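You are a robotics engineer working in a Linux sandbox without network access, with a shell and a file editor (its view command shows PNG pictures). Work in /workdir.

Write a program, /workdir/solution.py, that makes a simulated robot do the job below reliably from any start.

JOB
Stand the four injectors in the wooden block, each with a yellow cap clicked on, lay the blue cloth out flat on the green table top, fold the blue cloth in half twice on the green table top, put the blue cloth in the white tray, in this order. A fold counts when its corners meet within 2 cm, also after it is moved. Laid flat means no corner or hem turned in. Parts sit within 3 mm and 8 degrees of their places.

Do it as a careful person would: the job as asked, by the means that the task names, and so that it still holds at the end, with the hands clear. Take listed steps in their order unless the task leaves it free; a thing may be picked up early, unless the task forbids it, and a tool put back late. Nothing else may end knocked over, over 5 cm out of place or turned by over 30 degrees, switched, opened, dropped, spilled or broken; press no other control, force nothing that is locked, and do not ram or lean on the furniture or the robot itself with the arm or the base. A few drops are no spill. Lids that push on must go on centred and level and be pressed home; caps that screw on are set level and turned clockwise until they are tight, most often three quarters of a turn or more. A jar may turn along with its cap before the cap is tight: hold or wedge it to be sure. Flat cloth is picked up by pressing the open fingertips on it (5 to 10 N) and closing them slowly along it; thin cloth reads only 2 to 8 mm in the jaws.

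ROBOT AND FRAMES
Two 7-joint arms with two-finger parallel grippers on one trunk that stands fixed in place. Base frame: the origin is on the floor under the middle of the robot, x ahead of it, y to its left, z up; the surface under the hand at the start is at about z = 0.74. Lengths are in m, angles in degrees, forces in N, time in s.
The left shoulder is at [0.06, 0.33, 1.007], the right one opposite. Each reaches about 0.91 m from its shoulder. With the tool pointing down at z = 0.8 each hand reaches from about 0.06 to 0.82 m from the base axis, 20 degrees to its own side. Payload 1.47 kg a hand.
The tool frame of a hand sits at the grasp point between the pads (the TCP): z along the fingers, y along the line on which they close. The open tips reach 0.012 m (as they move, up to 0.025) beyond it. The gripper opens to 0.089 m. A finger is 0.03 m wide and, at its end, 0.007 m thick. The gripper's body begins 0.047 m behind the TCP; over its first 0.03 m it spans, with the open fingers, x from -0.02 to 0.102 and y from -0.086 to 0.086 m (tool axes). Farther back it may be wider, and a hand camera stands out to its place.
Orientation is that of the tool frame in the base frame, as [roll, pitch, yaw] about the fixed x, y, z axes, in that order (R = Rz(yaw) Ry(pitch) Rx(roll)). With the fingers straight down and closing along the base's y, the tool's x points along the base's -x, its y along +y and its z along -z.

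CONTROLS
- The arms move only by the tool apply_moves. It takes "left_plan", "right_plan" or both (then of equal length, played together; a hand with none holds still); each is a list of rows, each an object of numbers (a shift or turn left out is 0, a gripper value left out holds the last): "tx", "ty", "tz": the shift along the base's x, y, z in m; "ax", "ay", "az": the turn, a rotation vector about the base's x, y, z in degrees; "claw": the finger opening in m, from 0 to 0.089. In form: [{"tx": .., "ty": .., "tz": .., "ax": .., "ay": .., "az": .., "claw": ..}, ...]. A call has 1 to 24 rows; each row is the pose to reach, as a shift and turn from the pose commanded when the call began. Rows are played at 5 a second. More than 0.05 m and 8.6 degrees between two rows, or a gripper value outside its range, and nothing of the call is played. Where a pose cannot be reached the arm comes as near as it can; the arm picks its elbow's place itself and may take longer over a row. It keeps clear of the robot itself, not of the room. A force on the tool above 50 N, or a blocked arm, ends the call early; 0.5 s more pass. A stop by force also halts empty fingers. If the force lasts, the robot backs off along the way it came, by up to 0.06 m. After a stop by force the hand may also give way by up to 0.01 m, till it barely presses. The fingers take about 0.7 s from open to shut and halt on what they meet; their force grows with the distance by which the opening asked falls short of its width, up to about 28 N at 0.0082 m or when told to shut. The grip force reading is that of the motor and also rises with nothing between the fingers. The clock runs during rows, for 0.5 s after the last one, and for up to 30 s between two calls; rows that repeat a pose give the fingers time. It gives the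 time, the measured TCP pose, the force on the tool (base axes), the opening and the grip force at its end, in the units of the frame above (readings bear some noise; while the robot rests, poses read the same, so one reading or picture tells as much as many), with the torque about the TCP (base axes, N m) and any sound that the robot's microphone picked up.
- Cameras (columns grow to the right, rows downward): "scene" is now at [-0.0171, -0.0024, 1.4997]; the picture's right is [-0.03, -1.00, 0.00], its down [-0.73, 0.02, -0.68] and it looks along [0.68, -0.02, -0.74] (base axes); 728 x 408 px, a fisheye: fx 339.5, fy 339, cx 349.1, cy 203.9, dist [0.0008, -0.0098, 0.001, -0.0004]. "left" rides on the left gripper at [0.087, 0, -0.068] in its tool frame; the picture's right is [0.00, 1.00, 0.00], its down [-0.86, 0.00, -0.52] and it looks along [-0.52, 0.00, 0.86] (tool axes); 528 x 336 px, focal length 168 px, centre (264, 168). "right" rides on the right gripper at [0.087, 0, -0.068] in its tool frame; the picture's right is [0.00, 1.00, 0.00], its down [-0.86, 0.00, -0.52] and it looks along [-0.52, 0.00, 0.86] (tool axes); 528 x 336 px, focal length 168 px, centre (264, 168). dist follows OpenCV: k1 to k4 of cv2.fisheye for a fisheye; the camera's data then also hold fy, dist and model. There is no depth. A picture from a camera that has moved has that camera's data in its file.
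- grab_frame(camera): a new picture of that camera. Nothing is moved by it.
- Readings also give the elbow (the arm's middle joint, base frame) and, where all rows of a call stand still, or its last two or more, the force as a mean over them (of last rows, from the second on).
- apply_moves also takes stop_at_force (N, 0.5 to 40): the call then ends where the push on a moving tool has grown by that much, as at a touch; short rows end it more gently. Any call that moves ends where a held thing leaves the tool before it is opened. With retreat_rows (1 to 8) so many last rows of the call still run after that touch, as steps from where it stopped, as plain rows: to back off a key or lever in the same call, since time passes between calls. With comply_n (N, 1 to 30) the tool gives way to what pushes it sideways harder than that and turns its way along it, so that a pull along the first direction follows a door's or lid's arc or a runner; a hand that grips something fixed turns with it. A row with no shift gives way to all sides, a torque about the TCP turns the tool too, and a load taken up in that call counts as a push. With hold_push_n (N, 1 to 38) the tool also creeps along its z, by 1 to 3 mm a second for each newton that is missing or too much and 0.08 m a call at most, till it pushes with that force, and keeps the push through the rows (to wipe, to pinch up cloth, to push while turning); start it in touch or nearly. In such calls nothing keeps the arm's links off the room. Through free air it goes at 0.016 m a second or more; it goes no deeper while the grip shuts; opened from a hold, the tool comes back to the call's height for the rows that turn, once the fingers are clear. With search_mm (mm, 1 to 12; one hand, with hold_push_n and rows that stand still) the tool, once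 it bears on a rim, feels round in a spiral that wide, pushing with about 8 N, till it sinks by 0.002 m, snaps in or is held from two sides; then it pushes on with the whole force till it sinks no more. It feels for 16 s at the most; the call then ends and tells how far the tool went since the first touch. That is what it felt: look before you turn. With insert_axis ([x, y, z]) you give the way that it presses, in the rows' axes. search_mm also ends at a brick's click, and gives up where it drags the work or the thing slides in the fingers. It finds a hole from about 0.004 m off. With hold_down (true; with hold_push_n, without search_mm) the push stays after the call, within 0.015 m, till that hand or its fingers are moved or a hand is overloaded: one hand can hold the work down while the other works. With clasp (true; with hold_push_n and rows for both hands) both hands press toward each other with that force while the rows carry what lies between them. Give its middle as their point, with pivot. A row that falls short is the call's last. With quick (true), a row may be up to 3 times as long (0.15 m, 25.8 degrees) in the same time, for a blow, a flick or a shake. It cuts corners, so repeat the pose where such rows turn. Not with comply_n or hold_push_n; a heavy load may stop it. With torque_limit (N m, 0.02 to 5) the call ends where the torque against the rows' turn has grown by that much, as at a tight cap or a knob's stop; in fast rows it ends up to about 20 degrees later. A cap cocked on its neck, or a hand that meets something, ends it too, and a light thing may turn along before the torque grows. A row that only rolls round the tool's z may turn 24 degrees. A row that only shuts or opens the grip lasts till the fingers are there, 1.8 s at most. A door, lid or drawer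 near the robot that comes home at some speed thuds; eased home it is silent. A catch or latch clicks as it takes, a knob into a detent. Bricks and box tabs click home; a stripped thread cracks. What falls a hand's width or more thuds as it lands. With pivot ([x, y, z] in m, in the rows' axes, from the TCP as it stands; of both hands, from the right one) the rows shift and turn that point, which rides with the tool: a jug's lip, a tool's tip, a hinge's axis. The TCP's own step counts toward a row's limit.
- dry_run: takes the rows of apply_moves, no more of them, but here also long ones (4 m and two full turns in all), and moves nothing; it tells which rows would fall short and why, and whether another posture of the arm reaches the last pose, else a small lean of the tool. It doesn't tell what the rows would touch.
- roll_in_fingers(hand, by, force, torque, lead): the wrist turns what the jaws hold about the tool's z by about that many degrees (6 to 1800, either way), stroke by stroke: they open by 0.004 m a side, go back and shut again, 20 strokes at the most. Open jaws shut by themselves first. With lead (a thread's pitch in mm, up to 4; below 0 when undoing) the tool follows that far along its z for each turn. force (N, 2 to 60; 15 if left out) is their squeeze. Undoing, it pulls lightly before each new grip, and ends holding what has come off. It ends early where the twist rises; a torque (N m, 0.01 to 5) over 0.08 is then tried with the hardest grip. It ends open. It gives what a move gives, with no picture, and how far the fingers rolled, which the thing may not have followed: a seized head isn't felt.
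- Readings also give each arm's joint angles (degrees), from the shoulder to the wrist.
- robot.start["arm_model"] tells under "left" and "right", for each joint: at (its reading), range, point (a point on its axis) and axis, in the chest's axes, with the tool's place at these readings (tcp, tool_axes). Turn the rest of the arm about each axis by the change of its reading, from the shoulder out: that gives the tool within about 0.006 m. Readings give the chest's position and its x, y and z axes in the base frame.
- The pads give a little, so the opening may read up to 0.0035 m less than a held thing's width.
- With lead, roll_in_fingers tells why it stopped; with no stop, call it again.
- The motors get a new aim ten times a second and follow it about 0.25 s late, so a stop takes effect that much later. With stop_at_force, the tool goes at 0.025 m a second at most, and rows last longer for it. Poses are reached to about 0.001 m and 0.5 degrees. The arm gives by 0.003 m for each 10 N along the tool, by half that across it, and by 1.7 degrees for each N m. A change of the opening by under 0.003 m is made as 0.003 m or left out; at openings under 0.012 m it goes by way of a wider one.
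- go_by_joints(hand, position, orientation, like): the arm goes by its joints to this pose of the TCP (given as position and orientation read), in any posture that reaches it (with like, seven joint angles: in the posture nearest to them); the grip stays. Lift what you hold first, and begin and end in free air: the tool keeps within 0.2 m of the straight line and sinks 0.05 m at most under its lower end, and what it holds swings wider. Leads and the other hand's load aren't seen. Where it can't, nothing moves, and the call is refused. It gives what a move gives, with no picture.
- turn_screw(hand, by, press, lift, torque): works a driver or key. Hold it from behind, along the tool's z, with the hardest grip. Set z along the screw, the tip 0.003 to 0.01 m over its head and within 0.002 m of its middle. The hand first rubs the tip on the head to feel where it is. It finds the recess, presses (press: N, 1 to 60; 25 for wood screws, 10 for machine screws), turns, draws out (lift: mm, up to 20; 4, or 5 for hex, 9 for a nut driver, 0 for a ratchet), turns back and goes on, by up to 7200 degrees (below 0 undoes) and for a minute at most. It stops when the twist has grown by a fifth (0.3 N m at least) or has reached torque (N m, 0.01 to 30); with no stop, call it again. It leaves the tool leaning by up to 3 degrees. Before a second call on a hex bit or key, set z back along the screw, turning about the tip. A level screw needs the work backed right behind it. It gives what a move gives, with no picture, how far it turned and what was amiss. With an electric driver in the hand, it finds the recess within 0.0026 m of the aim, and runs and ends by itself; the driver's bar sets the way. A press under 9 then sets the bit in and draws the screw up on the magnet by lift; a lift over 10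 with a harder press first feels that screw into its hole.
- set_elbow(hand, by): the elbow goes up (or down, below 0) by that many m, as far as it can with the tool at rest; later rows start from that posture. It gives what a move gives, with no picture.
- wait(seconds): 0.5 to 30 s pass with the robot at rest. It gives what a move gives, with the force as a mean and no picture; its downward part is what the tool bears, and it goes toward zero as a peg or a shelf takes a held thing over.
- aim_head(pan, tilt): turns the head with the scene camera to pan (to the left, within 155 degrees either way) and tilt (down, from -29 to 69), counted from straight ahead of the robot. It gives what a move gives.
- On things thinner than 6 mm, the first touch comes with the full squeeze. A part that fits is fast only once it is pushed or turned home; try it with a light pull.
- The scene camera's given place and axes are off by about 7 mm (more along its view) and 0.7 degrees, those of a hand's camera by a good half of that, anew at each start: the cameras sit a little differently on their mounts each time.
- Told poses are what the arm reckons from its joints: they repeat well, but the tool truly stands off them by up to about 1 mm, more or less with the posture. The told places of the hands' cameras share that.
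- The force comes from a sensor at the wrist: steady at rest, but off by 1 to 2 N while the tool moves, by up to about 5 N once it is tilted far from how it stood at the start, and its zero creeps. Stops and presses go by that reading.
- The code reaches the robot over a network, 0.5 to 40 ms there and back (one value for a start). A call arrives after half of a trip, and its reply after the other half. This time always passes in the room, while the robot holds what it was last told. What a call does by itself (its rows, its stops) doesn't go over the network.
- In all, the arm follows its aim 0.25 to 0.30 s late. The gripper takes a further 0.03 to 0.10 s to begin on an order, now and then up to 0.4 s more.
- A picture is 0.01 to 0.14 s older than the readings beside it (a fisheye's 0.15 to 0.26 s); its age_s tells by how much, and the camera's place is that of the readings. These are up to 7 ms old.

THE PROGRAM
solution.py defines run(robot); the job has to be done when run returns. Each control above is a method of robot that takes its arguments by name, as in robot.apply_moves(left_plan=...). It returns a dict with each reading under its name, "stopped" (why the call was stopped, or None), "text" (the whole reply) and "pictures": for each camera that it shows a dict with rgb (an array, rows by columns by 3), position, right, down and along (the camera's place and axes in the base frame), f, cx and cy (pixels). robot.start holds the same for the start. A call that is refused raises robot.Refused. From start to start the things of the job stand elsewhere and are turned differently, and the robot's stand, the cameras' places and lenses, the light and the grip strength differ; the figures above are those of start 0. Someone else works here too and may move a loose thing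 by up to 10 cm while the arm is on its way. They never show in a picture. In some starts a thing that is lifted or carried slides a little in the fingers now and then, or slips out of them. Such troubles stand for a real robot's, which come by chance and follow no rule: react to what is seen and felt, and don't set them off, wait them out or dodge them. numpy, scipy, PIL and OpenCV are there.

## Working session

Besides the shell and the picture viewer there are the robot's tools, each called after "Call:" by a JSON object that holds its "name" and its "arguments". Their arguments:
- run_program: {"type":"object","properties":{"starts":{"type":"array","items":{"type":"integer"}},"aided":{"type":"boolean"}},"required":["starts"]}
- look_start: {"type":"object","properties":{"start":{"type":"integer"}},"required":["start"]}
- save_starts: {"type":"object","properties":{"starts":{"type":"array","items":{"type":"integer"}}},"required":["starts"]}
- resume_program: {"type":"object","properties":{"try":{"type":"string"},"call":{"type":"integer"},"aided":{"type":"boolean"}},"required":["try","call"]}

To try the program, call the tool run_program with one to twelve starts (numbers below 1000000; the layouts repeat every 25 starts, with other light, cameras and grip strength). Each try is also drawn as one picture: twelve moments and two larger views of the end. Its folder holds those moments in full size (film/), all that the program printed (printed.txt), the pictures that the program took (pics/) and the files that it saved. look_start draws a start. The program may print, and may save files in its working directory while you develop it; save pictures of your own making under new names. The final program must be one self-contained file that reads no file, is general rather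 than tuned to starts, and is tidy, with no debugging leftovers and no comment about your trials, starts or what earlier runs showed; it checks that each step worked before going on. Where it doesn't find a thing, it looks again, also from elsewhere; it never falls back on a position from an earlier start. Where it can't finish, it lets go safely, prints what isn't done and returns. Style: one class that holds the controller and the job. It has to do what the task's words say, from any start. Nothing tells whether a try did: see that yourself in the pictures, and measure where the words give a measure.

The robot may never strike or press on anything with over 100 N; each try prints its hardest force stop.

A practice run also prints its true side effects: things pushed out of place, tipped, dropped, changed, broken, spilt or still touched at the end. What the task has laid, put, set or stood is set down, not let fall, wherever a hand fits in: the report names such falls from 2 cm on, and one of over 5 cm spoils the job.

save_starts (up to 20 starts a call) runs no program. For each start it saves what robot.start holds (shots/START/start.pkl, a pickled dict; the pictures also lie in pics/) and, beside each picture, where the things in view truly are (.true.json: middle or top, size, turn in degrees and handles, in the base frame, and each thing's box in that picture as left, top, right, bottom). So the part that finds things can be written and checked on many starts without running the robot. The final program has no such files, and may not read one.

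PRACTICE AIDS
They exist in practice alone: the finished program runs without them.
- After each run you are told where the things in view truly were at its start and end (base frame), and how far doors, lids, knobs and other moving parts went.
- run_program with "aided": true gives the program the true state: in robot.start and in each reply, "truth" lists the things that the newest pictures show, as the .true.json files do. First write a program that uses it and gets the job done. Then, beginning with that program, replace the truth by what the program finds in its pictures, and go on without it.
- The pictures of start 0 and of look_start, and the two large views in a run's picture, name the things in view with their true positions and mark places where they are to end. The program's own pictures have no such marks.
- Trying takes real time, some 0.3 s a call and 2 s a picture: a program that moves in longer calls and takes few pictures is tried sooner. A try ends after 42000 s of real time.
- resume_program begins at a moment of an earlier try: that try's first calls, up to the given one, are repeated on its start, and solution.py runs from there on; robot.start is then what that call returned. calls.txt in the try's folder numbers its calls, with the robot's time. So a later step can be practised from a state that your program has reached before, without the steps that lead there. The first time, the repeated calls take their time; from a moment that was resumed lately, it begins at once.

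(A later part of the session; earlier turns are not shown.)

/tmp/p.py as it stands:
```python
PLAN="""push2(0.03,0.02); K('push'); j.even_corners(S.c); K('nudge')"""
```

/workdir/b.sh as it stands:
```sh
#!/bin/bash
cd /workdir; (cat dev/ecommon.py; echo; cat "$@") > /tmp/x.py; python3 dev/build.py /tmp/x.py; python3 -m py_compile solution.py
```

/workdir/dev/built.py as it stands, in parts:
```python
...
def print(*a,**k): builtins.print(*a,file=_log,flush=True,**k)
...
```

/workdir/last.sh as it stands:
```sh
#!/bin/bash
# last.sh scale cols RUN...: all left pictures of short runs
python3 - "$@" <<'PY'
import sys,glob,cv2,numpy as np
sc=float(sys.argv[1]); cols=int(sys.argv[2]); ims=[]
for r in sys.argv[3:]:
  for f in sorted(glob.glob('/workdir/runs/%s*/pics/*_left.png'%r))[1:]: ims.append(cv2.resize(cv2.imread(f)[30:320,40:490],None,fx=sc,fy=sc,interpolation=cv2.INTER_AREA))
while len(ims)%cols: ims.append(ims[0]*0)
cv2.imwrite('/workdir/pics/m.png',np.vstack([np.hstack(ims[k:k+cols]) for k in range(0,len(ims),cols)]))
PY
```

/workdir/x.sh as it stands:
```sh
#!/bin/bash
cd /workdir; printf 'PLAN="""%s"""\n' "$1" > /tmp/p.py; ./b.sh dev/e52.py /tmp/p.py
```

Call:
{"name": "run_program", "arguments": {"starts": [300,302,303,304,306,307,308,309,310,311,312,314], "aided": true}}

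```text
start 300: the program ran to its end; ended at 4088 s after 1773 calls; force stops 0; side effects: wiper is still touched; picture: runs/143_start300/film.png
truly, at the start (base frame, m): tested injector middle [0.479, 0.44, 0.765], turned 80.0 degrees; tested injector middle [0.352, 0.429, 0.765], turned 96.0 degrees; tested injector middle [0.52, 0.402, 0.802], turned -90.0 degrees; tested injector middle [0.52, 0.356, 0.802], turned -90.0 degrees; yellow dust cap middle [0.3, 0.455, 0.759], turned 31.0 degrees; yellow dust cap middle [0.314, 0.287, 0.747], turned -14.0 degrees; yellow dust cap middle [0.359, 0.501, 0.759], turned -96.0 degrees; yellow dust cap middle [0.324, 0.373, 0.759], turned 127.0 degrees; blue cloth middle [0.406, -0.185, 0.763], its own corners [[0.502, -0.134, 0.741], [0.456, -0.232, 0.741], [0.359, -0.194, 0.801], [0.428, -0.095, 0.741]], 21% lying open; green table top top [0.62, 0.24, 0.74], turned -90.0 degrees; cloth tray top [0.719, 0.362, 0.744], turned -97.0 degrees; carrying block middle [0.422, 0.425, 0.777], turned -90.0 degrees; injector board middle [0.43, 0.425, 0.77], turned -90.0 degrees; orange t-shirt middle [0.413, 0.705, 0.783], its own corners (two of the hem, then the upper outer ends) [[0.294, 0.705, 0.749], [0.452, 0.721, 0.745], [0.314, 0.589, 0.756], [0.336, 0.786, 0.749]], the middle of its top edge [0.541, 0.634, 0.746], 14% lying open; laundry tray middle [0.42, 0.697, 0.762], turned -90.0 degrees; red peg middle [0.635, -0.105, 0.746], turned -4.0 degrees
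truly, at the end (base frame, m): tested injector middle [0.42, 0.402, 0.804], turned 143.0 degrees; tested injector middle [0.419, 0.355, 0.804], turned 120.0 degrees; tested injector middle [0.423, 0.494, 0.804], turned -108.0 degrees; tested injector middle [0.421, 0.448, 0.804], turned -31.0 degrees; yellow dust cap middle [0.421, 0.448, 0.845], turned -13.0 degrees; yellow dust cap middle [0.419, 0.355, 0.845], turned -94.0 degrees; yellow dust cap middle [0.42, 0.402, 0.845], turned -84.0 degrees; yellow dust cap middle [0.423, 0.494, 0.845], turned -157.0 degrees; blue cloth middle [0.456, 0.078, 0.742], its own corners [[0.301, 0.238, 0.746], [0.612, 0.223, 0.75], [0.572, -0.077, 0.741], [0.301, -0.074, 0.741]], 93% lying open; green table top top [0.62, 0.24, 0.74], turned -90.0 degrees; cloth tray top [0.719, 0.362, 0.744], turned -97.0 degrees; red peg middle [0.635, -0.105, 0.746], turned -4.0 degrees; yellow peg middle [0.635, -0.155, 0.746], turned 5.0 degrees; peg tin middle [0.745, -0.125, 0.755], turned 0.0 degrees; carrying block middle [0.42, 0.425, 0.777], turned -91.0 degrees; injector board middle [0.43, 0.425, 0.77], turned -90.0 degrees

start 302: the program ran to its end; ended at 1695 s after 840 calls; force stops 0; side effects: none; picture: runs/143_start302/film.png
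truly, at the start (base frame, m): tested injector middle [0.52, 0.394, 0.802], turned -90.0 degrees; tested injector middle [0.48, 0.324, 0.765], turned 97.0 degrees; tested injector middle [0.52, 0.302, 0.802], turned -90.0 degrees; tested injector middle [0.521, 0.179, 0.753], turned -173.0 degrees; yellow dust cap middle [0.368, 0.358, 0.759], turned 149.0 degrees; yellow dust cap middle [0.357, 0.415, 0.759], turned 63.0 degrees; yellow dust cap middle [0.311, 0.294, 0.759], turned 176.0 degrees; yellow dust cap middle [0.323, 0.23, 0.759], turned -57.0 degrees; blue cloth middle [0.406, -0.314, 0.758], its own corners [[0.52, -0.283, 0.758], [0.464, -0.36, 0.741], [0.353, -0.352, 0.741], [0.396, -0.221, 0.742]], 25% lying open; green table top top [0.62, 0.14, 0.74], turned -90.0 degrees; cloth tray top [0.728, 0.294, 0.744], turned -103.0 degrees; carrying block middle [0.422, 0.325, 0.777], turned -90.0 degrees; injector board middle [0.43, 0.325, 0.77], turned -90.0 degrees; white tray middle [0.728, 0.294, 0.751], turned -103.0 degrees; red peg middle [0.635, -0.205, 0.746], turned -4.0 degrees; orange t-shirt middle [0.413, 0.605, 0.783], its own corners (two of the hem, then the upper outer ends) [[0.294, 0.605, 0.749], [0.452, 0.621, 0.745], [0.314, 0.489, 0.756], [0.336, 0.686, 0.749]], the middle of its top edge [0.541, 0.534, 0.746], 14% lying open
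truly, at the end (base frame, m): tested injector middle [0.422, 0.391, 0.804], turned -72.0 degrees; tested injector middle [0.423, 0.299, 0.804], turned 154.0 degrees; tested injector middle [0.423, 0.346, 0.804], turned -135.0 degrees; tested injector middle [0.422, 0.253, 0.804], turned 119.0 degrees; blue cloth middle [0.706, 0.279, 0.749], its own corners [[0.619, 0.219, 0.748], [0.625, 0.215, 0.748], [0.618, 0.223, 0.749], [0.62, 0.22, 0.745]], 26% lying open; green table top top [0.62, 0.14, 0.74], turned -90.0 degrees; cloth tray top [0.728, 0.294, 0.744], turned -103.0 degrees; carrying block middle [0.422, 0.323, 0.777], turned -90.0 degrees; orange t-shirt middle [0.413, 0.605, 0.783], its own corners (two of the hem, then the upper outer ends) [[0.294, 0.605, 0.749], [0.452, 0.621, 0.745], [0.314, 0.489, 0.756], [0.336, 0.686, 0.749]], the middle of its top edge [0.541, 0.534, 0.746], 14% lying open; injector board middle [0.43, 0.325, 0.77], turned -90.0 degrees; laundry tray middle [0.42, 0.597, 0.762], turned -90.0 degrees

start 303: the program ran to its end; ended at 2345 s after 1151 calls; force stops 0; side effects: none; picture: runs/143_start303/film.png
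truly, at the start (base frame, m): tested injector middle [0.525, 0.381, 0.784], turned -92.0 degrees; tested injector middle [0.354, 0.3, 0.765], turned 85.0 degrees; tested injector middle [0.52, 0.252, 0.802], turned -90.0 degrees; tested injector middle [0.478, 0.138, 0.753], turned -114.0 degrees; yellow dust cap middle [0.311, 0.306, 0.759], turned 75.0 degrees; yellow dust cap middle [0.28, 0.247, 0.749], turned 88.0 degrees; yellow dust cap middle [0.285, 0.384, 0.748], turned 47.0 degrees; yellow dust cap middle [0.306, 0.201, 0.759], turned -95.0 degrees; blue cloth middle [0.438, -0.408, 0.759], its own corners [[0.553, -0.39, 0.76], [0.475, -0.46, 0.741], [0.375, -0.437, 0.741], [0.451, -0.324, 0.744]], 23% lying open; green table top top [0.62, 0.09, 0.74], turned -90.0 degrees; cloth tray top [0.695, 0.215, 0.744], turned -92.0 degrees; carrying block middle [0.422, 0.275, 0.777], turned -90.0 degrees; red peg middle [0.635, -0.255, 0.746], turned -4.0 degrees; yellow peg middle [0.635, -0.305, 0.746], turned 5.0 degrees; injector board middle [0.43, 0.275, 0.77], turned -90.0 degrees; peg tin middle [0.745, -0.275, 0.755], turned 0.0 degrees
truly, at the end (base frame, m): tested injector middle [0.423, 0.341, 0.804], turned -88.0 degrees; tested injector middle [0.423, 0.204, 0.804], turned 165.0 degrees; tested injector middle [0.423, 0.297, 0.804], turned 165.0 degrees; tested injector middle [0.423, 0.249, 0.804], turned -102.0 degrees; yellow dust cap middle [0.423, 0.249, 0.845], turned 125.0 degrees; yellow dust cap middle [0.423, 0.204, 0.845], turned 61.0 degrees; blue cloth middle [0.68, 0.205, 0.748], its own corners [[0.608, 0.13, 0.749], [0.607, 0.134, 0.753], [0.603, 0.13, 0.745], [0.605, 0.131, 0.747]], 27% lying open; green table top top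 [0.62, 0.09, 0.74], turned -90.0 degrees; cloth tray top [0.695, 0.215, 0.744], turned -92.0 degrees; orange t-shirt middle [0.412, 0.565, 0.783], its own corners (two of the hem, then the upper outer ends) [[0.293, 0.564, 0.749], [0.451, 0.581, 0.745], [0.314, 0.449, 0.756], [0.334, 0.646, 0.749]], the middle of its top edge [0.541, 0.495, 0.746], 14% lying open; laundry tray middle [0.419, 0.556, 0.762], turned -90.0 degrees; carrying block middle [0.423, 0.273, 0.777], turned -90.0 degrees; injector board middle [0.43, 0.275, 0.77], turned -90.0 degrees

start 304: the program ran to its end; ended at 2464 s after 1310 calls; force stops 0; side effects: none; picture: runs/143_start304/film.png
truly, at the start (base frame, m): tested injector middle [0.623, 0.387, 0.764], turned 27.0 degrees; tested injector middle [0.633, 0.459, 0.764], turned -16.0 degrees; tested injector middle [0.67, 0.352, 0.802], turned -90.0 degrees; tested injector middle [0.67, 0.306, 0.802], turned -90.0 degrees; yellow dust cap middle [0.485, 0.444, 0.759], turned -90.0 degrees; yellow dust cap middle [0.459, 0.243, 0.747], turned 0.0 degrees; yellow dust cap middle [0.677, 0.482, 0.749], turned 0.0 degrees; yellow dust cap middle [0.487, 0.239, 0.747], turned 27.0 degrees; blue cloth middle [0.543, -0.251, 0.763], its own corners [[0.652, -0.252, 0.753], [0.571, -0.303, 0.741], [0.498, -0.261, 0.741], [0.58, -0.164, 0.742]], 22% lying open; green table top top [0.77, 0.19, 0.74], turned -90.0 degrees; cloth tray top [0.84, 0.375, 0.744], turned -90.0 degrees; carrying block middle [0.572, 0.375, 0.777], turned -90.0 degrees; injector board middle [0.58, 0.375, 0.77], turned -90.0 degrees; orange t-shirt middle [0.563, 0.658, 0.783], its own corners (two of the hem, then the upper outer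 ends) [[0.444, 0.657, 0.749], [0.601, 0.674, 0.745], [0.465, 0.542, 0.756], [0.485, 0.739, 0.749]], the middle of its top edge [0.692, 0.587, 0.746], 14% lying open; laundry tray middle [0.57, 0.649, 0.762], turned -90.0 degrees; red peg middle [0.785, -0.155, 0.746], turned -4.0 degrees
truly, at the end (base frame, m): tested injector middle [0.575, 0.306, 0.804], turned 117.0 degrees; tested injector middle [0.575, 0.353, 0.804], turned -20.0 degrees; tested injector middle [0.574, 0.444, 0.804], turned -136.0 degrees; tested injector middle [0.575, 0.398, 0.804], turned -44.0 degrees; yellow dust cap middle [0.574, 0.444, 0.845], turned -105.0 degrees; yellow dust cap middle [0.575, 0.353, 0.845], turned -1.0 degrees; yellow dust cap middle [0.575, 0.398, 0.845], turned -141.0 degrees; yellow dust cap middle [0.575, 0.306, 0.845], turned -165.0 degrees; blue cloth middle [0.83, 0.374, 0.749], its own corners [[0.76, 0.296, 0.748], [0.762, 0.295, 0.749], [0.759, 0.296, 0.75], [0.761, 0.298, 0.745]], 25% lying open; green table top top [0.77, 0.19, 0.74], turned -90.0 degrees; cloth tray top [0.84, 0.375, 0.744], turned -90.0 degrees; carrying block middle [0.575, 0.375, 0.777], turned -89.0 degrees; injector board middle [0.58, 0.375, 0.77], turned -90.0 degrees; orange t-shirt middle [0.563, 0.665, 0.783], its own corners (two of the hem, then the upper outer ends) [[0.444, 0.664, 0.749], [0.602, 0.681, 0.745], [0.464, 0.549, 0.756], [0.486, 0.746, 0.749]], the middle of its top edge [0.692, 0.593, 0.746], 14% lying open; laundry tray middle [0.57, 0.656, 0.762], turned -90.0 degrees

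start 306: the program ran to its end; ended at 2966 s after 1368 calls; force stops 0; side effects: none; picture: runs/143_start306/film.png
truly, at the start (base frame, m): tested injector middle [0.283, 0.281, 0.765], turned 1.0 degrees; tested injector middle [0.47, 0.298, 0.802], turned -90.0 degrees; tested injector middle [0.431, 0.302, 0.765], turned -82.0 degrees; tested injector middle [0.29, 0.184, 0.764], turned 123.0 degrees; yellow dust cap middle [0.312, 0.333, 0.759], turned 59.0 degrees; yellow dust cap middle [0.48, 0.165, 0.747], turned -55.0 degrees; yellow dust cap middle [0.237, 0.203, 0.748], turned -90.0 degrees; yellow dust cap middle [0.251, 0.369, 0.759], turned -62.0 degrees; blue cloth middle [0.339, -0.38, 0.757], its own corners [[0.454, -0.371, 0.745], [0.395, -0.428, 0.741], [0.295, -0.393, 0.741], [0.236, -0.297, 0.741]], 29% lying open; green table top top [0.57, 0.09, 0.74], turned -90.0 degrees; cloth tray top [0.658, 0.263, 0.744], turned -88.0 degrees; carrying block middle [0.372, 0.275, 0.777], turned -90.0 degrees; red peg middle [0.585, -0.255, 0.746], turned -4.0 degrees; injector board middle [0.38, 0.275, 0.77], turned -90.0 degrees; yellow peg middle [0.585, -0.305, 0.746], turned 5.0 degrees; peg tin middle [0.695, -0.275, 0.755], turned 0.0 degrees
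truly, at the end (base frame, m): tested injector middle [0.375, 0.206, 0.804], turned -179.0 degrees; tested injector middle [0.375, 0.343, 0.804], turned -90.0 degrees; tested injector middle [0.375, 0.251, 0.804], turned 127.0 degrees; tested injector middle [0.373, 0.297, 0.804], turned 169.0 degrees; yellow dust cap middle [0.375, 0.206, 0.845], turned 43.0 degrees; yellow dust cap middle [0.373, 0.297, 0.845], turned -144.0 degrees; yellow dust cap middle [0.375, 0.343, 0.845], turned -13.0 degrees; yellow dust cap middle [0.375, 0.251, 0.845], turned 102.0 degrees; blue cloth middle [0.642, 0.246, 0.75], its own corners [[0.57, 0.175, 0.745], [0.576, 0.171, 0.745], [0.576, 0.158, 0.745], [0.576, 0.171, 0.751]], 25% lying open; green table top top [0.57, 0.09, 0.74], turned -90.0 degrees; cloth tray top [0.658, 0.263, 0.744], turned -88.0 degrees; orange t-shirt middle [0.363, 0.555, 0.783], its own corners (two of the hem, then the upper outer ends) [[0.244, 0.555, 0.749], [0.402, 0.571, 0.745], [0.264, 0.439, 0.756], [0.286, 0.636, 0.749]], the middle of its top edge [0.491, 0.484, 0.746], 14% lying open; laundry tray middle [0.37, 0.547, 0.762], turned -90.0 degrees; carrying block middle [0.374, 0.275, 0.777], turned -90.0 degrees; injector board middle [0.38, 0.275, 0.77], turned -90.0 degrees; yellow peg middle [0.585, -0.305, 0.746], turned 5.0 degrees

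start 307: the program ran to its end; ended at 1710 s after 876 calls; force stops 0; side effects: none; picture: runs/143_start307/film.png
truly, at the start (base frame, m): tested injector middle [0.526, 0.408, 0.764], turned 25.0 degrees; tested injector middle [0.57, 0.348, 0.802], turned -90.0 degrees; tested injector middle [0.57, 0.302, 0.802], turned -90.0 degrees; tested injector middle [0.57, 0.256, 0.802], turned -90.0 degrees; yellow dust cap middle [0.361, 0.404, 0.759], turned 56.0 degrees; yellow dust cap middle [0.417, 0.417, 0.759], turned -14.0 degrees; yellow dust cap middle [0.423, 0.34, 0.759], turned 6.0 degrees; yellow dust cap middle [0.529, 0.365, 0.759], turned -113.0 degrees; blue cloth middle [0.448, -0.348, 0.76], its own corners [[0.546, -0.312, 0.741], [0.493, -0.415, 0.741], [0.369, -0.354, 0.741], [0.491, -0.298, 0.786]], 24% lying open; green table top top [0.67, 0.14, 0.74], turned -90.0 degrees; cloth tray top [0.778, 0.266, 0.744], turned -104.0 degrees; carrying block middle [0.472, 0.325, 0.777], turned -90.0 degrees; injector board middle [0.48, 0.325, 0.77], turned -90.0 degrees; red peg middle [0.685, -0.205, 0.746], turned -4.0 degrees; orange t-shirt middle [0.463, 0.606, 0.783], its own corners (two of the hem, then the upper outer ends) [[0.344, 0.606, 0.749], [0.502, 0.622, 0.745], [0.364, 0.49, 0.756], [0.385, 0.687, 0.749]], the middle of its top edge [0.591, 0.534, 0.746], 14% lying open; yellow peg middle [0.685, -0.255, 0.746], turned 5.0 degrees
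truly, at the end (base frame, m): tested injector middle [0.474, 0.255, 0.804], turned -177.0 degrees; tested injector middle [0.475, 0.394, 0.804], turned -122.0 degrees; tested injector middle [0.475, 0.347, 0.804], turned 0.0 degrees; tested injector middle [0.474, 0.301, 0.804], turned -90.0 degrees; yellow dust cap middle [0.475, 0.347, 0.845], turned 41.0 degrees; yellow dust cap middle [0.475, 0.394, 0.845], turned -14.0 degrees; yellow dust cap middle [0.474, 0.301, 0.845], turned -1.0 degrees; yellow dust cap middle [0.474, 0.255, 0.845], turned -122.0 degrees; blue cloth middle [0.76, 0.253, 0.749], its own corners [[0.667, 0.199, 0.747], [0.672, 0.196, 0.748], [0.668, 0.202, 0.748], [0.67, 0.201, 0.745]], 26% lying open; green table top top [0.67, 0.14, 0.74], turned -90.0 degrees; cloth tray top [0.778, 0.266, 0.744], turned -104.0 degrees; carrying block middle [0.474, 0.325, 0.777], turned -90.0 degrees; orange t-shirt middle [0.463, 0.606, 0.783], its own corners (two of the hem, then the upper outer ends) [[0.344, 0.606, 0.749], [0.502, 0.622, 0.745], [0.364, 0.49, 0.756], [0.385, 0.687, 0.749]], the middle of its top edge [0.591, 0.534, 0.746], 14% lying open; injector board middle [0.48, 0.325, 0.77], turned -90.0 degrees; laundry tray middle [0.47, 0.598, 0.762], turned -90.0 degrees

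start 308: the program ran to its end; ended at 1294 s after 658 calls; force stops 0; side effects: none; picture: runs/143_start308/film.png
truly, at the start (base frame, m): tested injector middle [0.498, 0.36, 0.765], turned 11.0 degrees; tested injector middle [0.67, 0.348, 0.802], turned -90.0 degrees; tested injector middle [0.67, 0.302, 0.802], turned -90.0 degrees; tested injector middle [0.67, 0.256, 0.802], turned -90.0 degrees; yellow dust cap middle [0.45, 0.322, 0.759], turned -179.0 degrees; yellow dust cap middle [0.485, 0.238, 0.759], turned 19.0 degrees; yellow dust cap middle [0.436, 0.252, 0.747], turned -178.0 degrees; blue cloth middle [0.559, -0.36, 0.761], its own corners [[0.61, -0.28, 0.741], [0.6, -0.404, 0.741], [0.508, -0.378, 0.741], [0.596, -0.277, 0.748]], 20% lying open; green table top top [0.77, 0.14, 0.74], turned -90.0 degrees; cloth tray top [0.84, 0.325, 0.744], turned -90.0 degrees; carrying block middle [0.572, 0.325, 0.777], turned -90.0 degrees; injector board middle [0.58, 0.325, 0.77], turned -90.0 degrees
truly, at the end (base frame, m): tested injector middle [0.575, 0.256, 0.804], turned 105.0 degrees; tested injector middle [0.575, 0.393, 0.804], turned -107.0 degrees; tested injector middle [0.575, 0.348, 0.804], turned -90.0 degrees; tested injector middle [0.575, 0.302, 0.804], turned -136.0 degrees; yellow dust cap middle [0.575, 0.256, 0.845], turned 64.0 degrees; yellow dust cap middle [0.575, 0.302, 0.845], turned -149.0 degrees; yellow dust cap middle [0.575, 0.393, 0.845], turned 35.0 degrees; yellow dust cap middle [0.575, 0.348, 0.845], turned -178.0 degrees; blue cloth middle [0.827, 0.322, 0.749], its own corners [[0.744, 0.258, 0.748], [0.748, 0.252, 0.748], [0.746, 0.253, 0.75], [0.75, 0.254, 0.745]], 26%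 lying open; green table top top [0.77, 0.14, 0.74], turned -90.0 degrees; cloth tray top [0.84, 0.325, 0.744], turned -90.0 degrees; orange t-shirt middle [0.563, 0.605, 0.783], its own corners (two of the hem, then the upper outer ends) [[0.444, 0.605, 0.749], [0.602, 0.621, 0.745], [0.464, 0.49, 0.756], [0.485, 0.686, 0.749]], the middle of its top edge [0.691, 0.534, 0.746], 14% lying open; carrying block middle [0.575, 0.325, 0.777], turned -90.0 degrees; laundry tray middle [0.57, 0.597, 0.762], turned -90.0 degrees; injector board middle [0.58, 0.325, 0.77], turned -90.0 degrees

start 309: the program ran to its end; ended at 1633 s after 814 calls; force stops 0; side effects: none; picture: runs/143_start309/film.png
truly, at the start (base frame, m): tested injector middle [0.52, 0.344, 0.802], turned -90.0 degrees; tested injector middle [0.52, 0.298, 0.802], turned -90.0 degrees; tested injector middle [0.52, 0.252, 0.802], turned -90.0 degrees; tested injector middle [0.52, 0.17, 0.785], turned -100.0 degrees; yellow dust cap middle [0.335, 0.344, 0.759], turned -90.0 degrees; yellow dust cap middle [0.477, 0.356, 0.759], turned -26.0 degrees; yellow dust cap middle [0.304, 0.135, 0.747], turned -175.0 degrees; yellow dust cap middle [0.357, 0.18, 0.759], turned 144.0 degrees; blue cloth middle [0.413, -0.423, 0.763], its own corners [[0.505, -0.391, 0.745], [0.453, -0.479, 0.741], [0.362, -0.435, 0.741], [0.448, -0.338, 0.741]], 21% lying open; green table top top [0.62, 0.09, 0.74], turned -90.0 degrees; cloth tray top [0.732, 0.18, 0.744], turned -112.0 degrees; carrying block middle [0.422, 0.275, 0.777], turned -90.0 degrees; injector board middle [0.43, 0.275, 0.77], turned -90.0 degrees; red peg middle [0.635, -0.255, 0.746], turned -4.0 degrees; yellow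 peg middle [0.635, -0.305, 0.746], turned 5.0 degrees; white tray middle [0.732, 0.18, 0.751], turned -112.0 degrees
truly, at the end (base frame, m): tested injector middle [0.423, 0.298, 0.804], turned 174.0 degrees; tested injector middle [0.424, 0.252, 0.804], turned 178.0 degrees; tested injector middle [0.424, 0.205, 0.804], turned -122.0 degrees; tested injector middle [0.424, 0.344, 0.804], turned -71.0 degrees; yellow dust cap middle [0.423, 0.298, 0.845], turned -119.0 degrees; yellow dust cap middle [0.424, 0.205, 0.845], turned -41.0 degrees; yellow dust cap middle [0.424, 0.252, 0.845], turned 92.0 degrees; yellow dust cap middle [0.424, 0.344, 0.845], turned 148.0 degrees; blue cloth middle [0.711, 0.168, 0.749], its own corners [[0.613, 0.133, 0.756], [0.617, 0.126, 0.745], [0.615, 0.126, 0.746], [0.618, 0.123, 0.752]], 26% lying open; green table top top [0.62, 0.09, 0.74], turned -90.0 degrees; cloth tray top [0.732, 0.18, 0.744], turned -112.0 degrees; orange t-shirt middle [0.413, 0.555, 0.783], its own corners (two of the hem, then the upper outer ends) [[0.294, 0.555, 0.749], [0.452, 0.571, 0.745], [0.314, 0.44, 0.756], [0.335, 0.636, 0.749]], the middle of its top edge [0.541, 0.484, 0.746], 14% lying open; laundry tray middle [0.42, 0.547, 0.762], turned -90.0 degrees; carrying block middle [0.424, 0.275, 0.777], turned -90.0 degrees; injector board middle [0.43, 0.275, 0.77], turned -90.0 degrees

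start 310: the program ran to its end; ended at 3734 s after 1758 calls; force stops 0; side effects: none; picture: runs/143_start310/film.png
truly, at the start (base frame, m): tested injector middle [0.341, 0.209, 0.752], turned 80.0 degrees; tested injector middle [0.48, 0.329, 0.764], turned 159.0 degrees; tested injector middle [0.52, 0.302, 0.802], turned -90.0 degrees; tested injector middle [0.52, 0.256, 0.802], turned -90.0 degrees; yellow dust cap middle [0.335, 0.394, 0.759], turned -90.0 degrees; yellow dust cap middle [0.305, 0.35, 0.759], turned 134.0 degrees; yellow dust cap middle [0.331, 0.432, 0.748], turned -1.0 degrees; blue cloth middle [0.44, -0.29, 0.761], its own corners [[0.544, -0.249, 0.759], [0.49, -0.36, 0.741], [0.381, -0.234, 0.741], [0.479, -0.219, 0.741]], 24% lying open; green table top top [0.62, 0.14, 0.74], turned -90.0 degrees; cloth tray top [0.721, 0.298, 0.744], turned -96.0 degrees; carrying block middle [0.422, 0.325, 0.777], turned -90.0 degrees; injector board middle [0.43, 0.325, 0.77], turned -90.0 degrees; red peg middle [0.635, -0.205, 0.746], turned -4.0 degrees; yellow peg middle [0.635, -0.255, 0.746], turned 5.0 degrees; peg tin middle [0.745, -0.225, 0.755], turned 0.0 degrees; white tray middle [0.721, 0.298, 0.751], turned -96.0 degrees
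truly, at the end (base frame, m): tested injector middle [0.386, 0.286, 0.804], turned -94.0 degrees; tested injector middle [0.398, 0.331, 0.804], turned 114.0 degrees; tested injector middle [0.42, 0.421, 0.804], turned -138.0 degrees; tested injector middle [0.408, 0.376, 0.804], turned -138.0 degrees; yellow dust cap middle [0.42, 0.421, 0.845], turned -105.0 degrees; yellow dust cap middle [0.408, 0.376, 0.845], turned 91.0 degrees; yellow dust cap middle [0.386, 0.286, 0.845], turned -155.0 degrees; yellow dust cap middle [0.398, 0.331, 0.845], turned 98.0 degrees; blue cloth middle [0.705, 0.294, 0.749], its own corners [[0.624, 0.226, 0.745], [0.622, 0.232, 0.746], [0.622, 0.232, 0.748], [0.627, 0.229, 0.752]], 25% lying open; green table top top [0.62, 0.14, 0.74], turned -90.0 degrees; cloth tray top [0.721, 0.298, 0.744], turned -96.0 degrees; carrying block middle [0.403, 0.354, 0.777], turned -104.0 degrees; orange t-shirt middle [0.416, 0.613, 0.783], its own corners (two of the hem, then the upper outer ends) [[0.297, 0.615, 0.749], [0.455, 0.628, 0.745], [0.314, 0.499, 0.756], [0.34, 0.695, 0.749]], the middle of its top edge [0.542, 0.539, 0.746], 14% lying open; injector board middle [0.431, 0.325, 0.77], turned -90.0 degrees; laundry tray middle [0.422, 0.604, 0.762], turned -91.0 degrees

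start 311: the program ran to its end; ended at 4486 s after 2020 calls; force stops 0; side effects: wiper is still touched; picture: runs/143_start311/film.png
truly, at the start (base frame, m): tested injector middle [0.677, 0.341, 0.752], turned 91.0 degrees; tested injector middle [0.67, 0.248, 0.802], turned -90.0 degrees; tested injector middle [0.67, 0.202, 0.802], turned -90.0 degrees; tested injector middle [0.67, 0.156, 0.802], turned -90.0 degrees; yellow dust cap middle [0.447, 0.177, 0.759], turned 176.0 degrees; yellow dust cap middle [0.49, 0.166, 0.759], turned 89.0 degrees; yellow dust cap middle [0.461, 0.332, 0.748], turned -179.0 degrees; blue cloth middle [0.591, -0.407, 0.761], its own corners [[0.66, -0.324, 0.754], [0.65, -0.444, 0.741], [0.528, -0.422, 0.741], [0.621, -0.36, 0.777]], 20% lying open; green table top top [0.77, 0.04, 0.74], turned -90.0 degrees; cloth tray top [0.87, 0.183, 0.744], turned -102.0 degrees; carrying block middle [0.572, 0.225, 0.777], turned -90.0 degrees; injector board middle [0.58, 0.225, 0.77], turned -90.0 degrees; orange t-shirt middle [0.563, 0.509, 0.783], its own corners (two of the hem, then the upper outer ends) [[0.444, 0.508, 0.749], [0.601, 0.526, 0.745], [0.467, 0.391, 0.757], [0.484, 0.589, 0.749]], the middle of its top edge [0.692, 0.44, 0.746], 14% lying open; laundry tray middle [0.57, 0.501, 0.762], turned -89.0 degrees
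truly, at the end (base frame, m): tested injector middle [0.574, 0.155, 0.804], turned 125.0 degrees; tested injector middle [0.574, 0.293, 0.804], turned -45.0 degrees; tested injector middle [0.574, 0.247, 0.804], turned -170.0 degrees; tested injector middle [0.574, 0.201, 0.804], turned -123.0 degrees; yellow dust cap middle [0.574, 0.155, 0.845], turned -127.0 degrees; yellow dust cap middle [0.574, 0.201, 0.845], turned -23.0 degrees; blue cloth middle [0.592, -0.122, 0.745], its own corners [[0.428, -0.185, 0.741], [0.502, 0.042, 0.753], [0.75, -0.031, 0.753], [0.649, -0.231, 0.741]], 73% lying open; green table top top [0.77, 0.04, 0.74], turned -90.0 degrees; white tray middle [0.87, 0.183, 0.751], turned -102.0 degrees; injector board middle [0.58, 0.225, 0.77], turned -90.0 degrees; carrying block middle [0.574, 0.225, 0.777], turned -90.0 degrees; peg tin middle [0.895, -0.325, 0.755], turned 0.0 degrees

start 312: the program ran to its end; ended at 4353 s after 1993 calls; force stops 0; side effects: wiper is still touched; picture: runs/143_start312/film.png
truly, at the start (base frame, m): tested injector middle [0.52, 0.394, 0.802], turned -90.0 degrees; tested injector middle [0.481, 0.396, 0.764], turned -161.0 degrees; tested injector middle [0.461, 0.345, 0.764], turned 0.0 degrees; tested injector middle [0.479, 0.264, 0.781], turned -53.0 degrees; yellow dust cap middle [0.346, 0.268, 0.759], turned -115.0 degrees; yellow dust cap middle [0.331, 0.433, 0.748], turned 0.0 degrees; yellow dust cap middle [0.31, 0.193, 0.747], turned -105.0 degrees; yellow dust cap middle [0.372, 0.409, 0.759], turned -101.0 degrees; blue cloth middle [0.448, -0.339, 0.76], its own corners [[0.555, -0.309, 0.747], [0.512, -0.403, 0.741], [0.357, -0.345, 0.741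], [0.446, -0.255, 0.748]], 24% lying open; green table top top [0.62, 0.14, 0.74], turned -90.0 degrees; cloth tray top [0.723, 0.309, 0.744], turned -85.0 degrees; carrying block middle [0.418, 0.325, 0.777], turned -91.0 degrees; red peg middle [0.635, -0.205, 0.746], turned -4.0 degrees; yellow peg middle [0.635, -0.255, 0.746], turned 5.0 degrees; injector board middle [0.43, 0.325, 0.77], turned -90.0 degrees; peg tin middle [0.745, -0.225, 0.755], turned 0.0 degrees
truly, at the end (base frame, m): tested injector middle [0.423, 0.39, 0.804], turned -49.0 degrees; tested injector middle [0.422, 0.299, 0.804], turned 174.0 degrees; tested injector middle [0.421, 0.253, 0.804], turned 26.0 degrees; tested injector middle [0.423, 0.345, 0.804], turned -118.0 degrees; yellow dust cap middle [0.423, 0.39, 0.845], turned -66.0 degrees; yellow dust cap middle [0.423, 0.345, 0.845], turned 9.0 degrees; yellow dust cap middle [0.421, 0.253, 0.845], turned 43.0 degrees; yellow dust cap middle [0.422, 0.299, 0.845], turned -101.0 degrees; blue cloth middle [0.447, -0.01, 0.748], its own corners [[0.442, -0.106, 0.741], [0.378, 0.133, 0.74], [0.375, 0.161, 0.741], [0.458, -0.086, 0.741]], 34% lying open; green table top top [0.62, 0.14, 0.74], turned -90.0 degrees; cloth tray top [0.723, 0.309, 0.744], turned -85.0 degrees; red peg middle [0.635, -0.205, 0.746], turned -4.0 degrees; carrying block middle [0.422, 0.322, 0.777], turned -91.0 degrees; injector board middle [0.43, 0.325, 0.77], turned -90.0 degrees; peg tin middle [0.745, -0.225, 0.755], turned 0.0 degrees; white tray middle [0.723, 0.309, 0.751], turned -85.0 degrees

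start 314: the program ran to its end; ended at 4225 s after 1942 calls; force stops 0; side effects: wiper is still touched; picture: runs/143_start314/film.png
truly, at the start (base frame, m): tested injector middle [0.57, 0.344, 0.802], turned -90.0 degrees; tested injector middle [0.398, 0.389, 0.753], turned -93.0 degrees; tested injector middle [0.539, 0.275, 0.764], turned 29.0 degrees; tested injector middle [0.541, 0.331, 0.764], turned -121.0 degrees; yellow dust cap middle [0.396, 0.32, 0.759], turned -52.0 degrees; yellow dust cap middle [0.352, 0.303, 0.759], turned -93.0 degrees; yellow dust cap middle [0.385, 0.252, 0.759], turned -90.0 degrees; blue cloth middle [0.466, -0.377, 0.759], its own corners [[0.584, -0.356, 0.76], [0.52, -0.441, 0.741], [0.421, -0.38, 0.741], [0.467, -0.29, 0.756]], 25% lying open; green table top top [0.67, 0.09, 0.74], turned -90.0 degrees; cloth tray top [0.77, 0.208, 0.744], turned -103.0 degrees; carrying block middle [0.469, 0.275, 0.777], turned -90.0 degrees; injector board middle [0.48, 0.275, 0.77], turned -90.0 degrees; orange t-shirt middle [0.463, 0.556, 0.783], its own corners (two of the hem, then the upper outer ends) [[0.344, 0.556, 0.749], [0.502, 0.572, 0.745], [0.364, 0.44, 0.756], [0.386, 0.637, 0.749]], the middle of its top edge [0.591, 0.484, 0.746], 14% lying open; laundry tray middle [0.47, 0.548, 0.762], turned -90.0 degrees; red peg middle [0.685, -0.255, 0.746], turned -4.0 degrees; white tray middle [0.77, 0.208, 0.751], turned -103.0 degrees
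truly, at the end (base frame, m): tested injector middle [0.479, 0.385, 0.804], turned -87.0 degrees; tested injector middle [0.461, 0.296, 0.804], turned 74.0 degrees; tested injector middle [0.452, 0.25, 0.804], turned 42.0 degrees; tested injector middle [0.47, 0.341, 0.804], turned 178.0 degrees; yellow dust cap middle [0.461, 0.296, 0.845], turned -33.0 degrees; blue cloth middle [0.438, -0.064, 0.749], its own corners [[0.365, 0.043, 0.742], [0.38, -0.167, 0.743], [0.371, -0.179, 0.741], [0.367, 0.045, 0.741]], 34% lying open; red peg middle [0.685, -0.255, 0.746], turned -4.0 degrees; injector board middle [0.48, 0.275, 0.77], turned -90.0 degrees; yellow peg middle [0.685, -0.305, 0.746], turned 5.0 degrees; carrying block middle [0.465, 0.318, 0.777], turned -101.0 degrees; peg tin middle [0.795, -0.275, 0.755], turned 0.0 degrees; white tray middle [0.77, 0.208, 0.751], turned -103.0 degrees
```

```bash
cd /workdir && grep -h "INJ DONE" runs/143*/log.txt; ./h.sh 143
```

```text
#626 INJ DONE 1253s cpu 173 real 1591
    print('#%d INJ DONE %.0fs cpu %.0f real %.0f'%(s.n,s.state['clock'],time.process_time(),time.time()-T0)); Job.put_away_cloth(s)
#557 INJ DONE 1068s cpu 116 real 1369
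#841 INJ DONE 1654s cpu 240 real 2163
#1019 INJ DONE 1813s cpu 150 real 2221
#592 INJ DONE 1104s cpu 130 real 1356
#587 INJ DONE 1094s cpu 101 real 1402
#398 INJ DONE 723s cpu 50 real 956
#455 INJ DONE 844s cpu 89 real 1104
#787 INJ DONE 1446s cpu 174 real 1855
#777 INJ DONE 1370s cpu 112 real 1725
    print('#%d INJ DONE %.0fs cpu %.0f real %.0f'%(s.n,s.state['clock'],time.process_time(),time.time()-T0)); Job.put_away_cloth(s)
#929 INJ DONE 1776s cpu 174 real 2170
    print('#%d INJ DONE %.0fs cpu %.0f real %.0f'%(s.n,s.state['clock'],time.process_time(),time.time()-T0)); Job.put_away_cloth(s)
#897 INJ DONE 1605s cpu 199 real 2061
    print('#%d INJ DONE %.0fs cpu %.0f real %.0f'%(s.n,s.state['clock'],time.process_time(),time.time()-T0)); Job.put_away_cloth(s)
300 #626 INJ DONE 1253s cpu 173 real 1591 
  #856 m1 7  2 op 81.1 w 13.1 asym 4.4 rest 182  3 op 53.9 w 3.8 asym 8.4 rest 195 S52(23,-13)(15,-47)(17,3) m2 29 w0.0026 
  #1515 m1 5  2 op 83.1 w 4.5 asym -9.1 rest 210 S22(-2,-5)(-13,-6)(-6,12) m2 19 S20(-2,-5)(-14,-6)(-9,11) m2 19 print('#%d INJ DONE %.0fs cpu %.0f real  if s.n>s.limit or time.time()>s.until: r RuntimeError: call limit Stopped, as call limit. Not done: lay th Error at end
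302 #557 INJ DONE 1068s cpu 116 real 1369 
  #736 m1 6  2 op 82.3 w 6.0 asym 1.4 rest 211 S17(-4,-10)(-3,-16)(1,-1) m2 10 w0.0081 | TRAY sp21 S24(-1,-1)(5,-5)(-1,18) m 10 | TRAY sp17 S11(-1,-1)(5,-5)(-2,3) m 10 Done: stand the injectors in the block w DONE 840 1695.1 2863.855484724045
303 #841 INJ DONE 1654s cpu 240 real 2163 
  #1045 m1 5  2 op 83.3 w 6.5 asym -0.8 rest 208 S10(-1,-6)(-1,-9)(5,-3) m2 8 w0.0084 | TRAY sp28 S18(1,2)(4,1)(3,16) m 16 | TRAY sp24 S10(2,1)(5,0)(4,4) m 10 Done: stand the injectors in the block w DONE 1151 2344.7 3722.9518427848816
304 #1019 INJ DONE 1813s cpu 150 real 2221 
  #1208 m1 7  2 op 80.7 w 4.7 asym 0.4 rest 204 S9(-5,-4)(-5,-6)(-5,-3) m2 6 w0.0096 | TRAY sp32 S7(-1,-2)(2,-2)(-1,0) m 12 | TRAY sp32 S6(-1,-2)(1,-3)(-2,-2) m 12 Done: stand the injectors in the block w DONE 1310 2463.9 3748.4494047164917
306 #592 INJ DONE 1104s cpu 130 real 1356 
  #771 m1 14 
  #1255 m1 6  2 op 79.6 w 5.2 asym -10.9 rest 178 S24(-12,-6)(1,14)(5,8) m2 10 w0.0056 | TRAY sp25 S27(7,-5)(2,-18)(6,8) m 18 | TRAY sp15 S18(6,-4)(6,-17)(6,-4) m 10 Done: stand the injectors in the block w DONE 1368 2966.2 5669.2311062812805
307 #587 INJ DONE 1094s cpu 101 real 1402 
  #773 m1 6  2 op 82.1 w 4.4 asym 0.6 rest 203 S11(-5,-4)(-3,-10)(1,-5) m2 6 w0.006 | TRAY sp23 S19(-3,-2)(1,-5)(-1,14) m 8 | TRAY sp25 S7(-3,-2)(2,-5)(-2,1) m 10 Done: stand the injectors in the block w DONE 876 1710.3 2800.470314025879
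308 #398 INJ DONE 723s cpu 50 real 956 
  #554 m1 8  2 op 82.6 w 4.0 asym 0.7 rest 204 S12(-5,3)(-6,-5)(-3,0) m2 5 w0.0072 | TRAY sp26 S10(-7,4)(-3,0)(-4,1) m 15 | TRAY sp26 S8(-6,4)(-2,-2)(-4,-1) m 9 Done: stand the injectors in the block w DONE 658 1294.3 2329.1695194244385
309 #455 INJ DONE 844s cpu 89 real 1104 
  #708 m1 6  2 op 82.7 w 4.9 asym -1.1 rest 201 S14(-5,-6)(-3,-10)(-3,-1) m2 8 w0.0067 | TRAY sp22 S23(-2,0)(2,-3)(-1,19) m 9 | TRAY sp23 S14(-2,0)(1,-3)(-4,7) m 10 Done: stand the injectors in the block w DONE 814 1632.7 3105.7091252803802
310 #787 INJ DONE 1446s cpu 174 real 1855 
  #1045 m1 5  2 op 80.2 w 3.4 asym 0.7 rest 206 S12(-7,-9)(-2,-5)(-1,-6) m2 12 w0.0023 
  #1633 m1 5  2 op 83.7 w 4.2 asym 5.3 rest 194 S22(-1,-9)(-3,-13)(13,-9) m2 10 S18(-1,-9)(-3,-13)(7,-13) m2 8 w0.0072 | TRAY sp24 S17(-1,6)(-2,5)(6,10) m 9 | TRAY sp24 S8(-2,6)(-2,6)(3,3) m 13 Done: stand the injectors in the block w DONE 1758 3733.5 7599.227242708206
311 #777 INJ DONE 1370s cpu 112 real 1725 
  #956 m1 5  2 op 84.0 w 6.4 asym 6.0 rest 176 S59(-14,-57)(-1,-49)(1,-45) m2 31 
  #1610 m1 7  2 op 84.2 w 8.0 asym 1.4 rest 212 S25(-13,-10)(-10,-13)(8,3) m2 18 S19(-13,-11)(-9,-13)(0,-8) m2 12 print('#%d INJ DONE %.0fs cpu %.0f real  if s.n>s.limit or time.time()>s.until: r RuntimeError: call limit Stopped, as call limit. Not done: lay th Error at end
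312 #929 INJ DONE 1776s cpu 174 real 2170 
  #1275 m1 7  2 op 82.2 w 5.9 asym 11.9 rest 182 S26(-6,-25)(-4,-6)(-2,-9) m2 13 
  #1870 m1 5  2 op 81.7 w 3.5 asym 6.4 rest 194 S38(-4,-13)(-2,-8)(2,21) m2 12 S26(-1,-12)(-2,-8)(-7,11) m2 15 print('#%d INJ DONE %.0fs cpu %.0f real  if s.n>s.limit or time.time()>s.until: r RuntimeError: call limit Stopped, as call limit. Not done: lay th Error at end
314 #897 INJ DONE 1605s cpu 199 real 2061 
  #1170 m1 6  2 op 81.9 w 4.4 asym -9.8 rest 213 S33(-1,-9)(-22,17)(-3,-3) m2 23 w0.003 
  #1921 m1 5 print('#%d INJ DONE %.0fs cpu %.0f real  if s.n>s.limit or time.time()>s.until: r RuntimeError: call limit Stopped, as call limit. Not done: fold i Error at end
```

```bash
cd /workdir && cat > sp.sh <<'EOF'
#!/bin/bash
python3 - "$@" <<'PY'
import sys,glob,re
for r in sys.argv[1:]:
  for d in sorted(glob.glob('/workdir/runs/%s*'%r)):
    out=[]
    for l in open(d+'/log.txt'):
        l=l.strip()
        if 'CLOTH' in l and l[0]=='#': sh=l.split()[3]
        elif l.startswith('flat'): out.append(' %d/%d'%(float(sh)*100,float(l.split()[1])*1000))
        elif ' drag ' in l: out.append('d')
        elif ' pinch ' in l: out.append('P' if 'left' in l and 'right' in l else 'p')
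        elif l.startswith('taut') and out[-1]!='L': out.append('L')
        elif l.startswith('mis1'): out.append(' FOLD\n   ')
    print(d[-3:],''.join(out).rstrip())
PY
EOF
chmod +x sp.sh; ./sp.sh 143_start300 143_start306 143_start31
```

```text
300  20/157d 29/155d 48/106d 51/97d 51/122d 54/80PL 83/40d 79/31PL 92/19d 100/10d 101/10d 102/8P FOLD
    23/155pp 44/133d 55/126d 56/127d 63/100d 58/94d 64/124d 59/80d 55/78PpL 65/73d 65/77d 68/48d 73/53PpL 83/34d 79/22PL 89/26d 87/28d 94/38d 90/24ddd 96/25d 92/18d 93/32d 94/23ddd 97/38d 91/22ddd 101/13d 101/14d 102/8P FOLD
    28/143p 31/169d 40/160d 37/143d 56/101d 66/82d 68/81PpL 91/13d 98/23d 97/11d 99/17d 96/18d
306  30/133d 56/99d 67/170d 79/77PL 91/39d 95/24d 99/21d 100/12d 100/8P FOLD
    52/151p 35/153d 41/126d 43/141d 48/119d 56/116d 55/79d 67/68PL 73/49PL 72/43d 76/38d 75/40d 73/42d 75/35PL 75/42PL 83/47d 87/32d 87/41ddd 93/29d 87/24ddd 101/8d 101/10d 102/7P FOLD
   p
310  23/143d 45/76d 64/79d 73/79d 76/58PpL 67/79d 69/61d 76/74d 83/112PL 97/35d 94/23d 98/17d 102/9P FOLD
    27/153p 38/129d 42/122d 45/117d 45/123d 53/101d 41/117PL 52/90d 55/88d 52/76d 37/115d 45/125d 50/101PL 52/81d 54/79d 59/100d 59/93d 48/73d 48/87d 62/89PL 63/92d 63/64d 53/71d 60/65d 69/61d 68/56PpL 91/43d 92/24d 93/30d 101/6P FOLD
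   p
311  19/153d 38/107d 62/66d 62/93d 76/87d 81/40d 82/32d 99/26d 103/7d 103/6P FOLD
    28/147pp 32/167d 36/162d 39/161d 42/157d 41/149d 39/138d 39/154PL 44/152d 45/152 45/152d 47/145d 44/136d 46/142PL 90/27d 97/33d 92/19d 96/27d 92/19ddd 96/23d 92/25d 97/26d 93/19ddd 101/14d 100/13d 102/15d 100/11ddd 104/8d 104/9d 104/8P FOLD
    27/150p 40/142d 42/112d 43/110d 46/134d 52/136d 51/113d 49/110d 48/121d 54/120d 54/103p 38/146d 47/124d 50/121d 66/75d 66/79d 70/59d 73/67d 77/51PL 78/55d 78/42d
312  24/136d 65/112d 54/108d 79/59d 73/66d 70/57PL 88/28d 89/26d 93/34d 90/26ddd 101/14d 102/14d 101/15d 101/14ddd 103/8d 103/9d 104/5P FOLD
    27/150pp 32/171d 34/157d 37/165d 39/151d 37/153d 39/146d 40/146PL 49/147d 50/142d 49/141d 55/124d 55/123d 55/123PL 43/130d 45/120d 47/125d 48/125d 38/113d 38/126PL 42/174d 45/200d 37/125d 40/180d 41/237d 42/160PL 89/23d 84/56d 97/8P FOLD
    28/146p 33/160d 35/150d 33/181d
314  25/139d 57/126d 51/79d 62/67d 69/76d 86/42P 23/162d 23/177d 27/157d 37/129d 47/146d 47/143PL 90/20d 93/23d 102/6P FOLD
    28/139p 26/164d 29/151d 32/152d 41/155d 38/134d 47/120PL 40/173d 45/192d 42/193d 43/164d 34/134d 36/150d 45/159d 45/167PL 46/172d 39/180d 41/134d 41/159d 48/223d 46/184PL 60/123d 56/98d 70/106d 70/114d 75/134PL 74/127d 74/136PpL 87/41d 86/34d 91/19ddd 97/21d 96/17d 97/22d 97/16ddd 101/7P FOLD
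```

```bash
cd /workdir && echo "{251:('115',182),255:('115',253),262:('115',236)}" > q.txt && ./x.sh "
G(0.242,0.038); away(); K('s1',True); S.spot=S.spot+ahead*0.07; Z(0.069,OPEN); Z(0.009,0.056); j.slide_fingers(['left'],9); j.shift('left',UP*0.028,step=0.01); K('far'); j.grip('left',0.03); Z(0.075,0.05); S.spot=S.spot-ahead*0.07; Z(0.075,OPEN); K('cone',True); G(0.205,0); end()"
```

```text
(no output)
```

Call:
{"name": "resume_program", "arguments": {"try": "115_start262", "call": 247, "aided": true}}

```text
start 262: the program ran to its end; ended at 579 s after 30 calls; force stops 0; side effects: wiper is still touched; picture: runs/144_start262/film.png
truly, at the start (base frame, m): tested injector middle [0.52, 0.394, 0.802], turned -90.0 degrees; tested injector middle [0.481, 0.395, 0.764], turned -161.0 degrees; tested injector middle [0.461, 0.345, 0.764], turned 0.0 degrees; tested injector middle [0.479, 0.264, 0.781], turned -53.0 degrees; yellow dust cap middle [0.346, 0.268, 0.759], turned -115.0 degrees; yellow dust cap middle [0.331, 0.433, 0.748], turned 0.0 degrees; yellow dust cap middle [0.31, 0.193, 0.747], turned -105.0 degrees; yellow dust cap middle [0.372, 0.409, 0.759], turned -101.0 degrees; blue cloth middle [0.447, -0.34, 0.76], its own corners [[0.555, -0.309, 0.747], [0.512, -0.403, 0.741], [0.356, -0.345, 0.741], [0.445, -0.255, 0.748]], 24% lying open; green table top top [0.62, 0.14, 0.74], turned -90.0 degrees; cloth tray top [0.723, 0.309, 0.744], turned -86.0 degrees; carrying block middle [0.418, 0.325, 0.777], turned -91.0 degrees; injector board middle [0.43, 0.325, 0.77], turned -90.0 degrees; white tray middle [0.723, 0.309, 0.751], turned -86.0 degrees; orange t-shirt middle [0.413, 0.605, 0.783], its own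 corners (two of the hem, then the upper outer ends) [[0.294, 0.605, 0.749], [0.452, 0.621, 0.745], [0.314, 0.489, 0.756], [0.336, 0.686, 0.749]], the middle of its top edge [0.541, 0.534, 0.746], 14% lying open; laundry tray middle [0.42, 0.597, 0.762], turned -90.0 degrees
truly, at the end (base frame, m): tested injector middle [0.52, 0.394, 0.802], turned -90.0 degrees; tested injector middle [0.481, 0.395, 0.764], turned -161.0 degrees; tested injector middle [0.479, 0.264, 0.781], turned -53.0 degrees; yellow dust cap middle [0.346, 0.268, 0.759], turned -115.0 degrees; yellow dust cap middle [0.31, 0.193, 0.747], turned -105.0 degrees; blue cloth middle [0.397, -0.005, 0.85], its own corners [[0.327, 0.009, 0.774], [0.328, -0.001, 0.776], [0.336, -0.006, 0.774], [0.335, -0.026, 0.775]], 7% lying open; green table top top [0.62, 0.14, 0.74], turned -90.0 degrees; carrying block middle [0.418, 0.325, 0.777], turned -91.0 degrees; red peg middle [0.635, -0.205, 0.746], turned -4.0 degrees; injector board middle [0.43, 0.325, 0.77], turned -90.0 degrees; yellow peg middle [0.635, -0.255, 0.746], turned 5.0 degrees
```

```bash
cd /workdir; grep -h -E '^>|drag|STOP|TEXT|SHORT' runs/144*/log.txt; ./last.sh 0.6 5 144
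```

```text
> start (-67,152,3) (-67,152,1) (-65,-155,1) (-66,-155,7) w88.8 z70 L313 asym -4 top10 F 0.1
> s1    (-67,140,3) (-67,139,1) (-63,-142,1) (-64,-142,7) w88.8 z69 L286 asym -2 top25 F 0.0
> far   (-117,138,3) (-117,138,1) (-104,-132,1) (-105,-131,6) w3.3 z25 L234 asym 15 top57 F 27.7
> cone  (-48,139,3) (-48,139,1) (-35,-132,1) (-36,-131,6) w88.8 z74 L263 asym 8 top45 F 0.0
> up    (-59,98,3) (-59,99,1) (-43,-101,1) (-45,-99,7) w4.3 z36 L197 asym 3 top83 F 4.2
> hang  (-57,15,34) (-56,5,36) (-48,0,34) (-49,-20,35) w4.3 z147 L150 asym -10 top193 F 4.6
```

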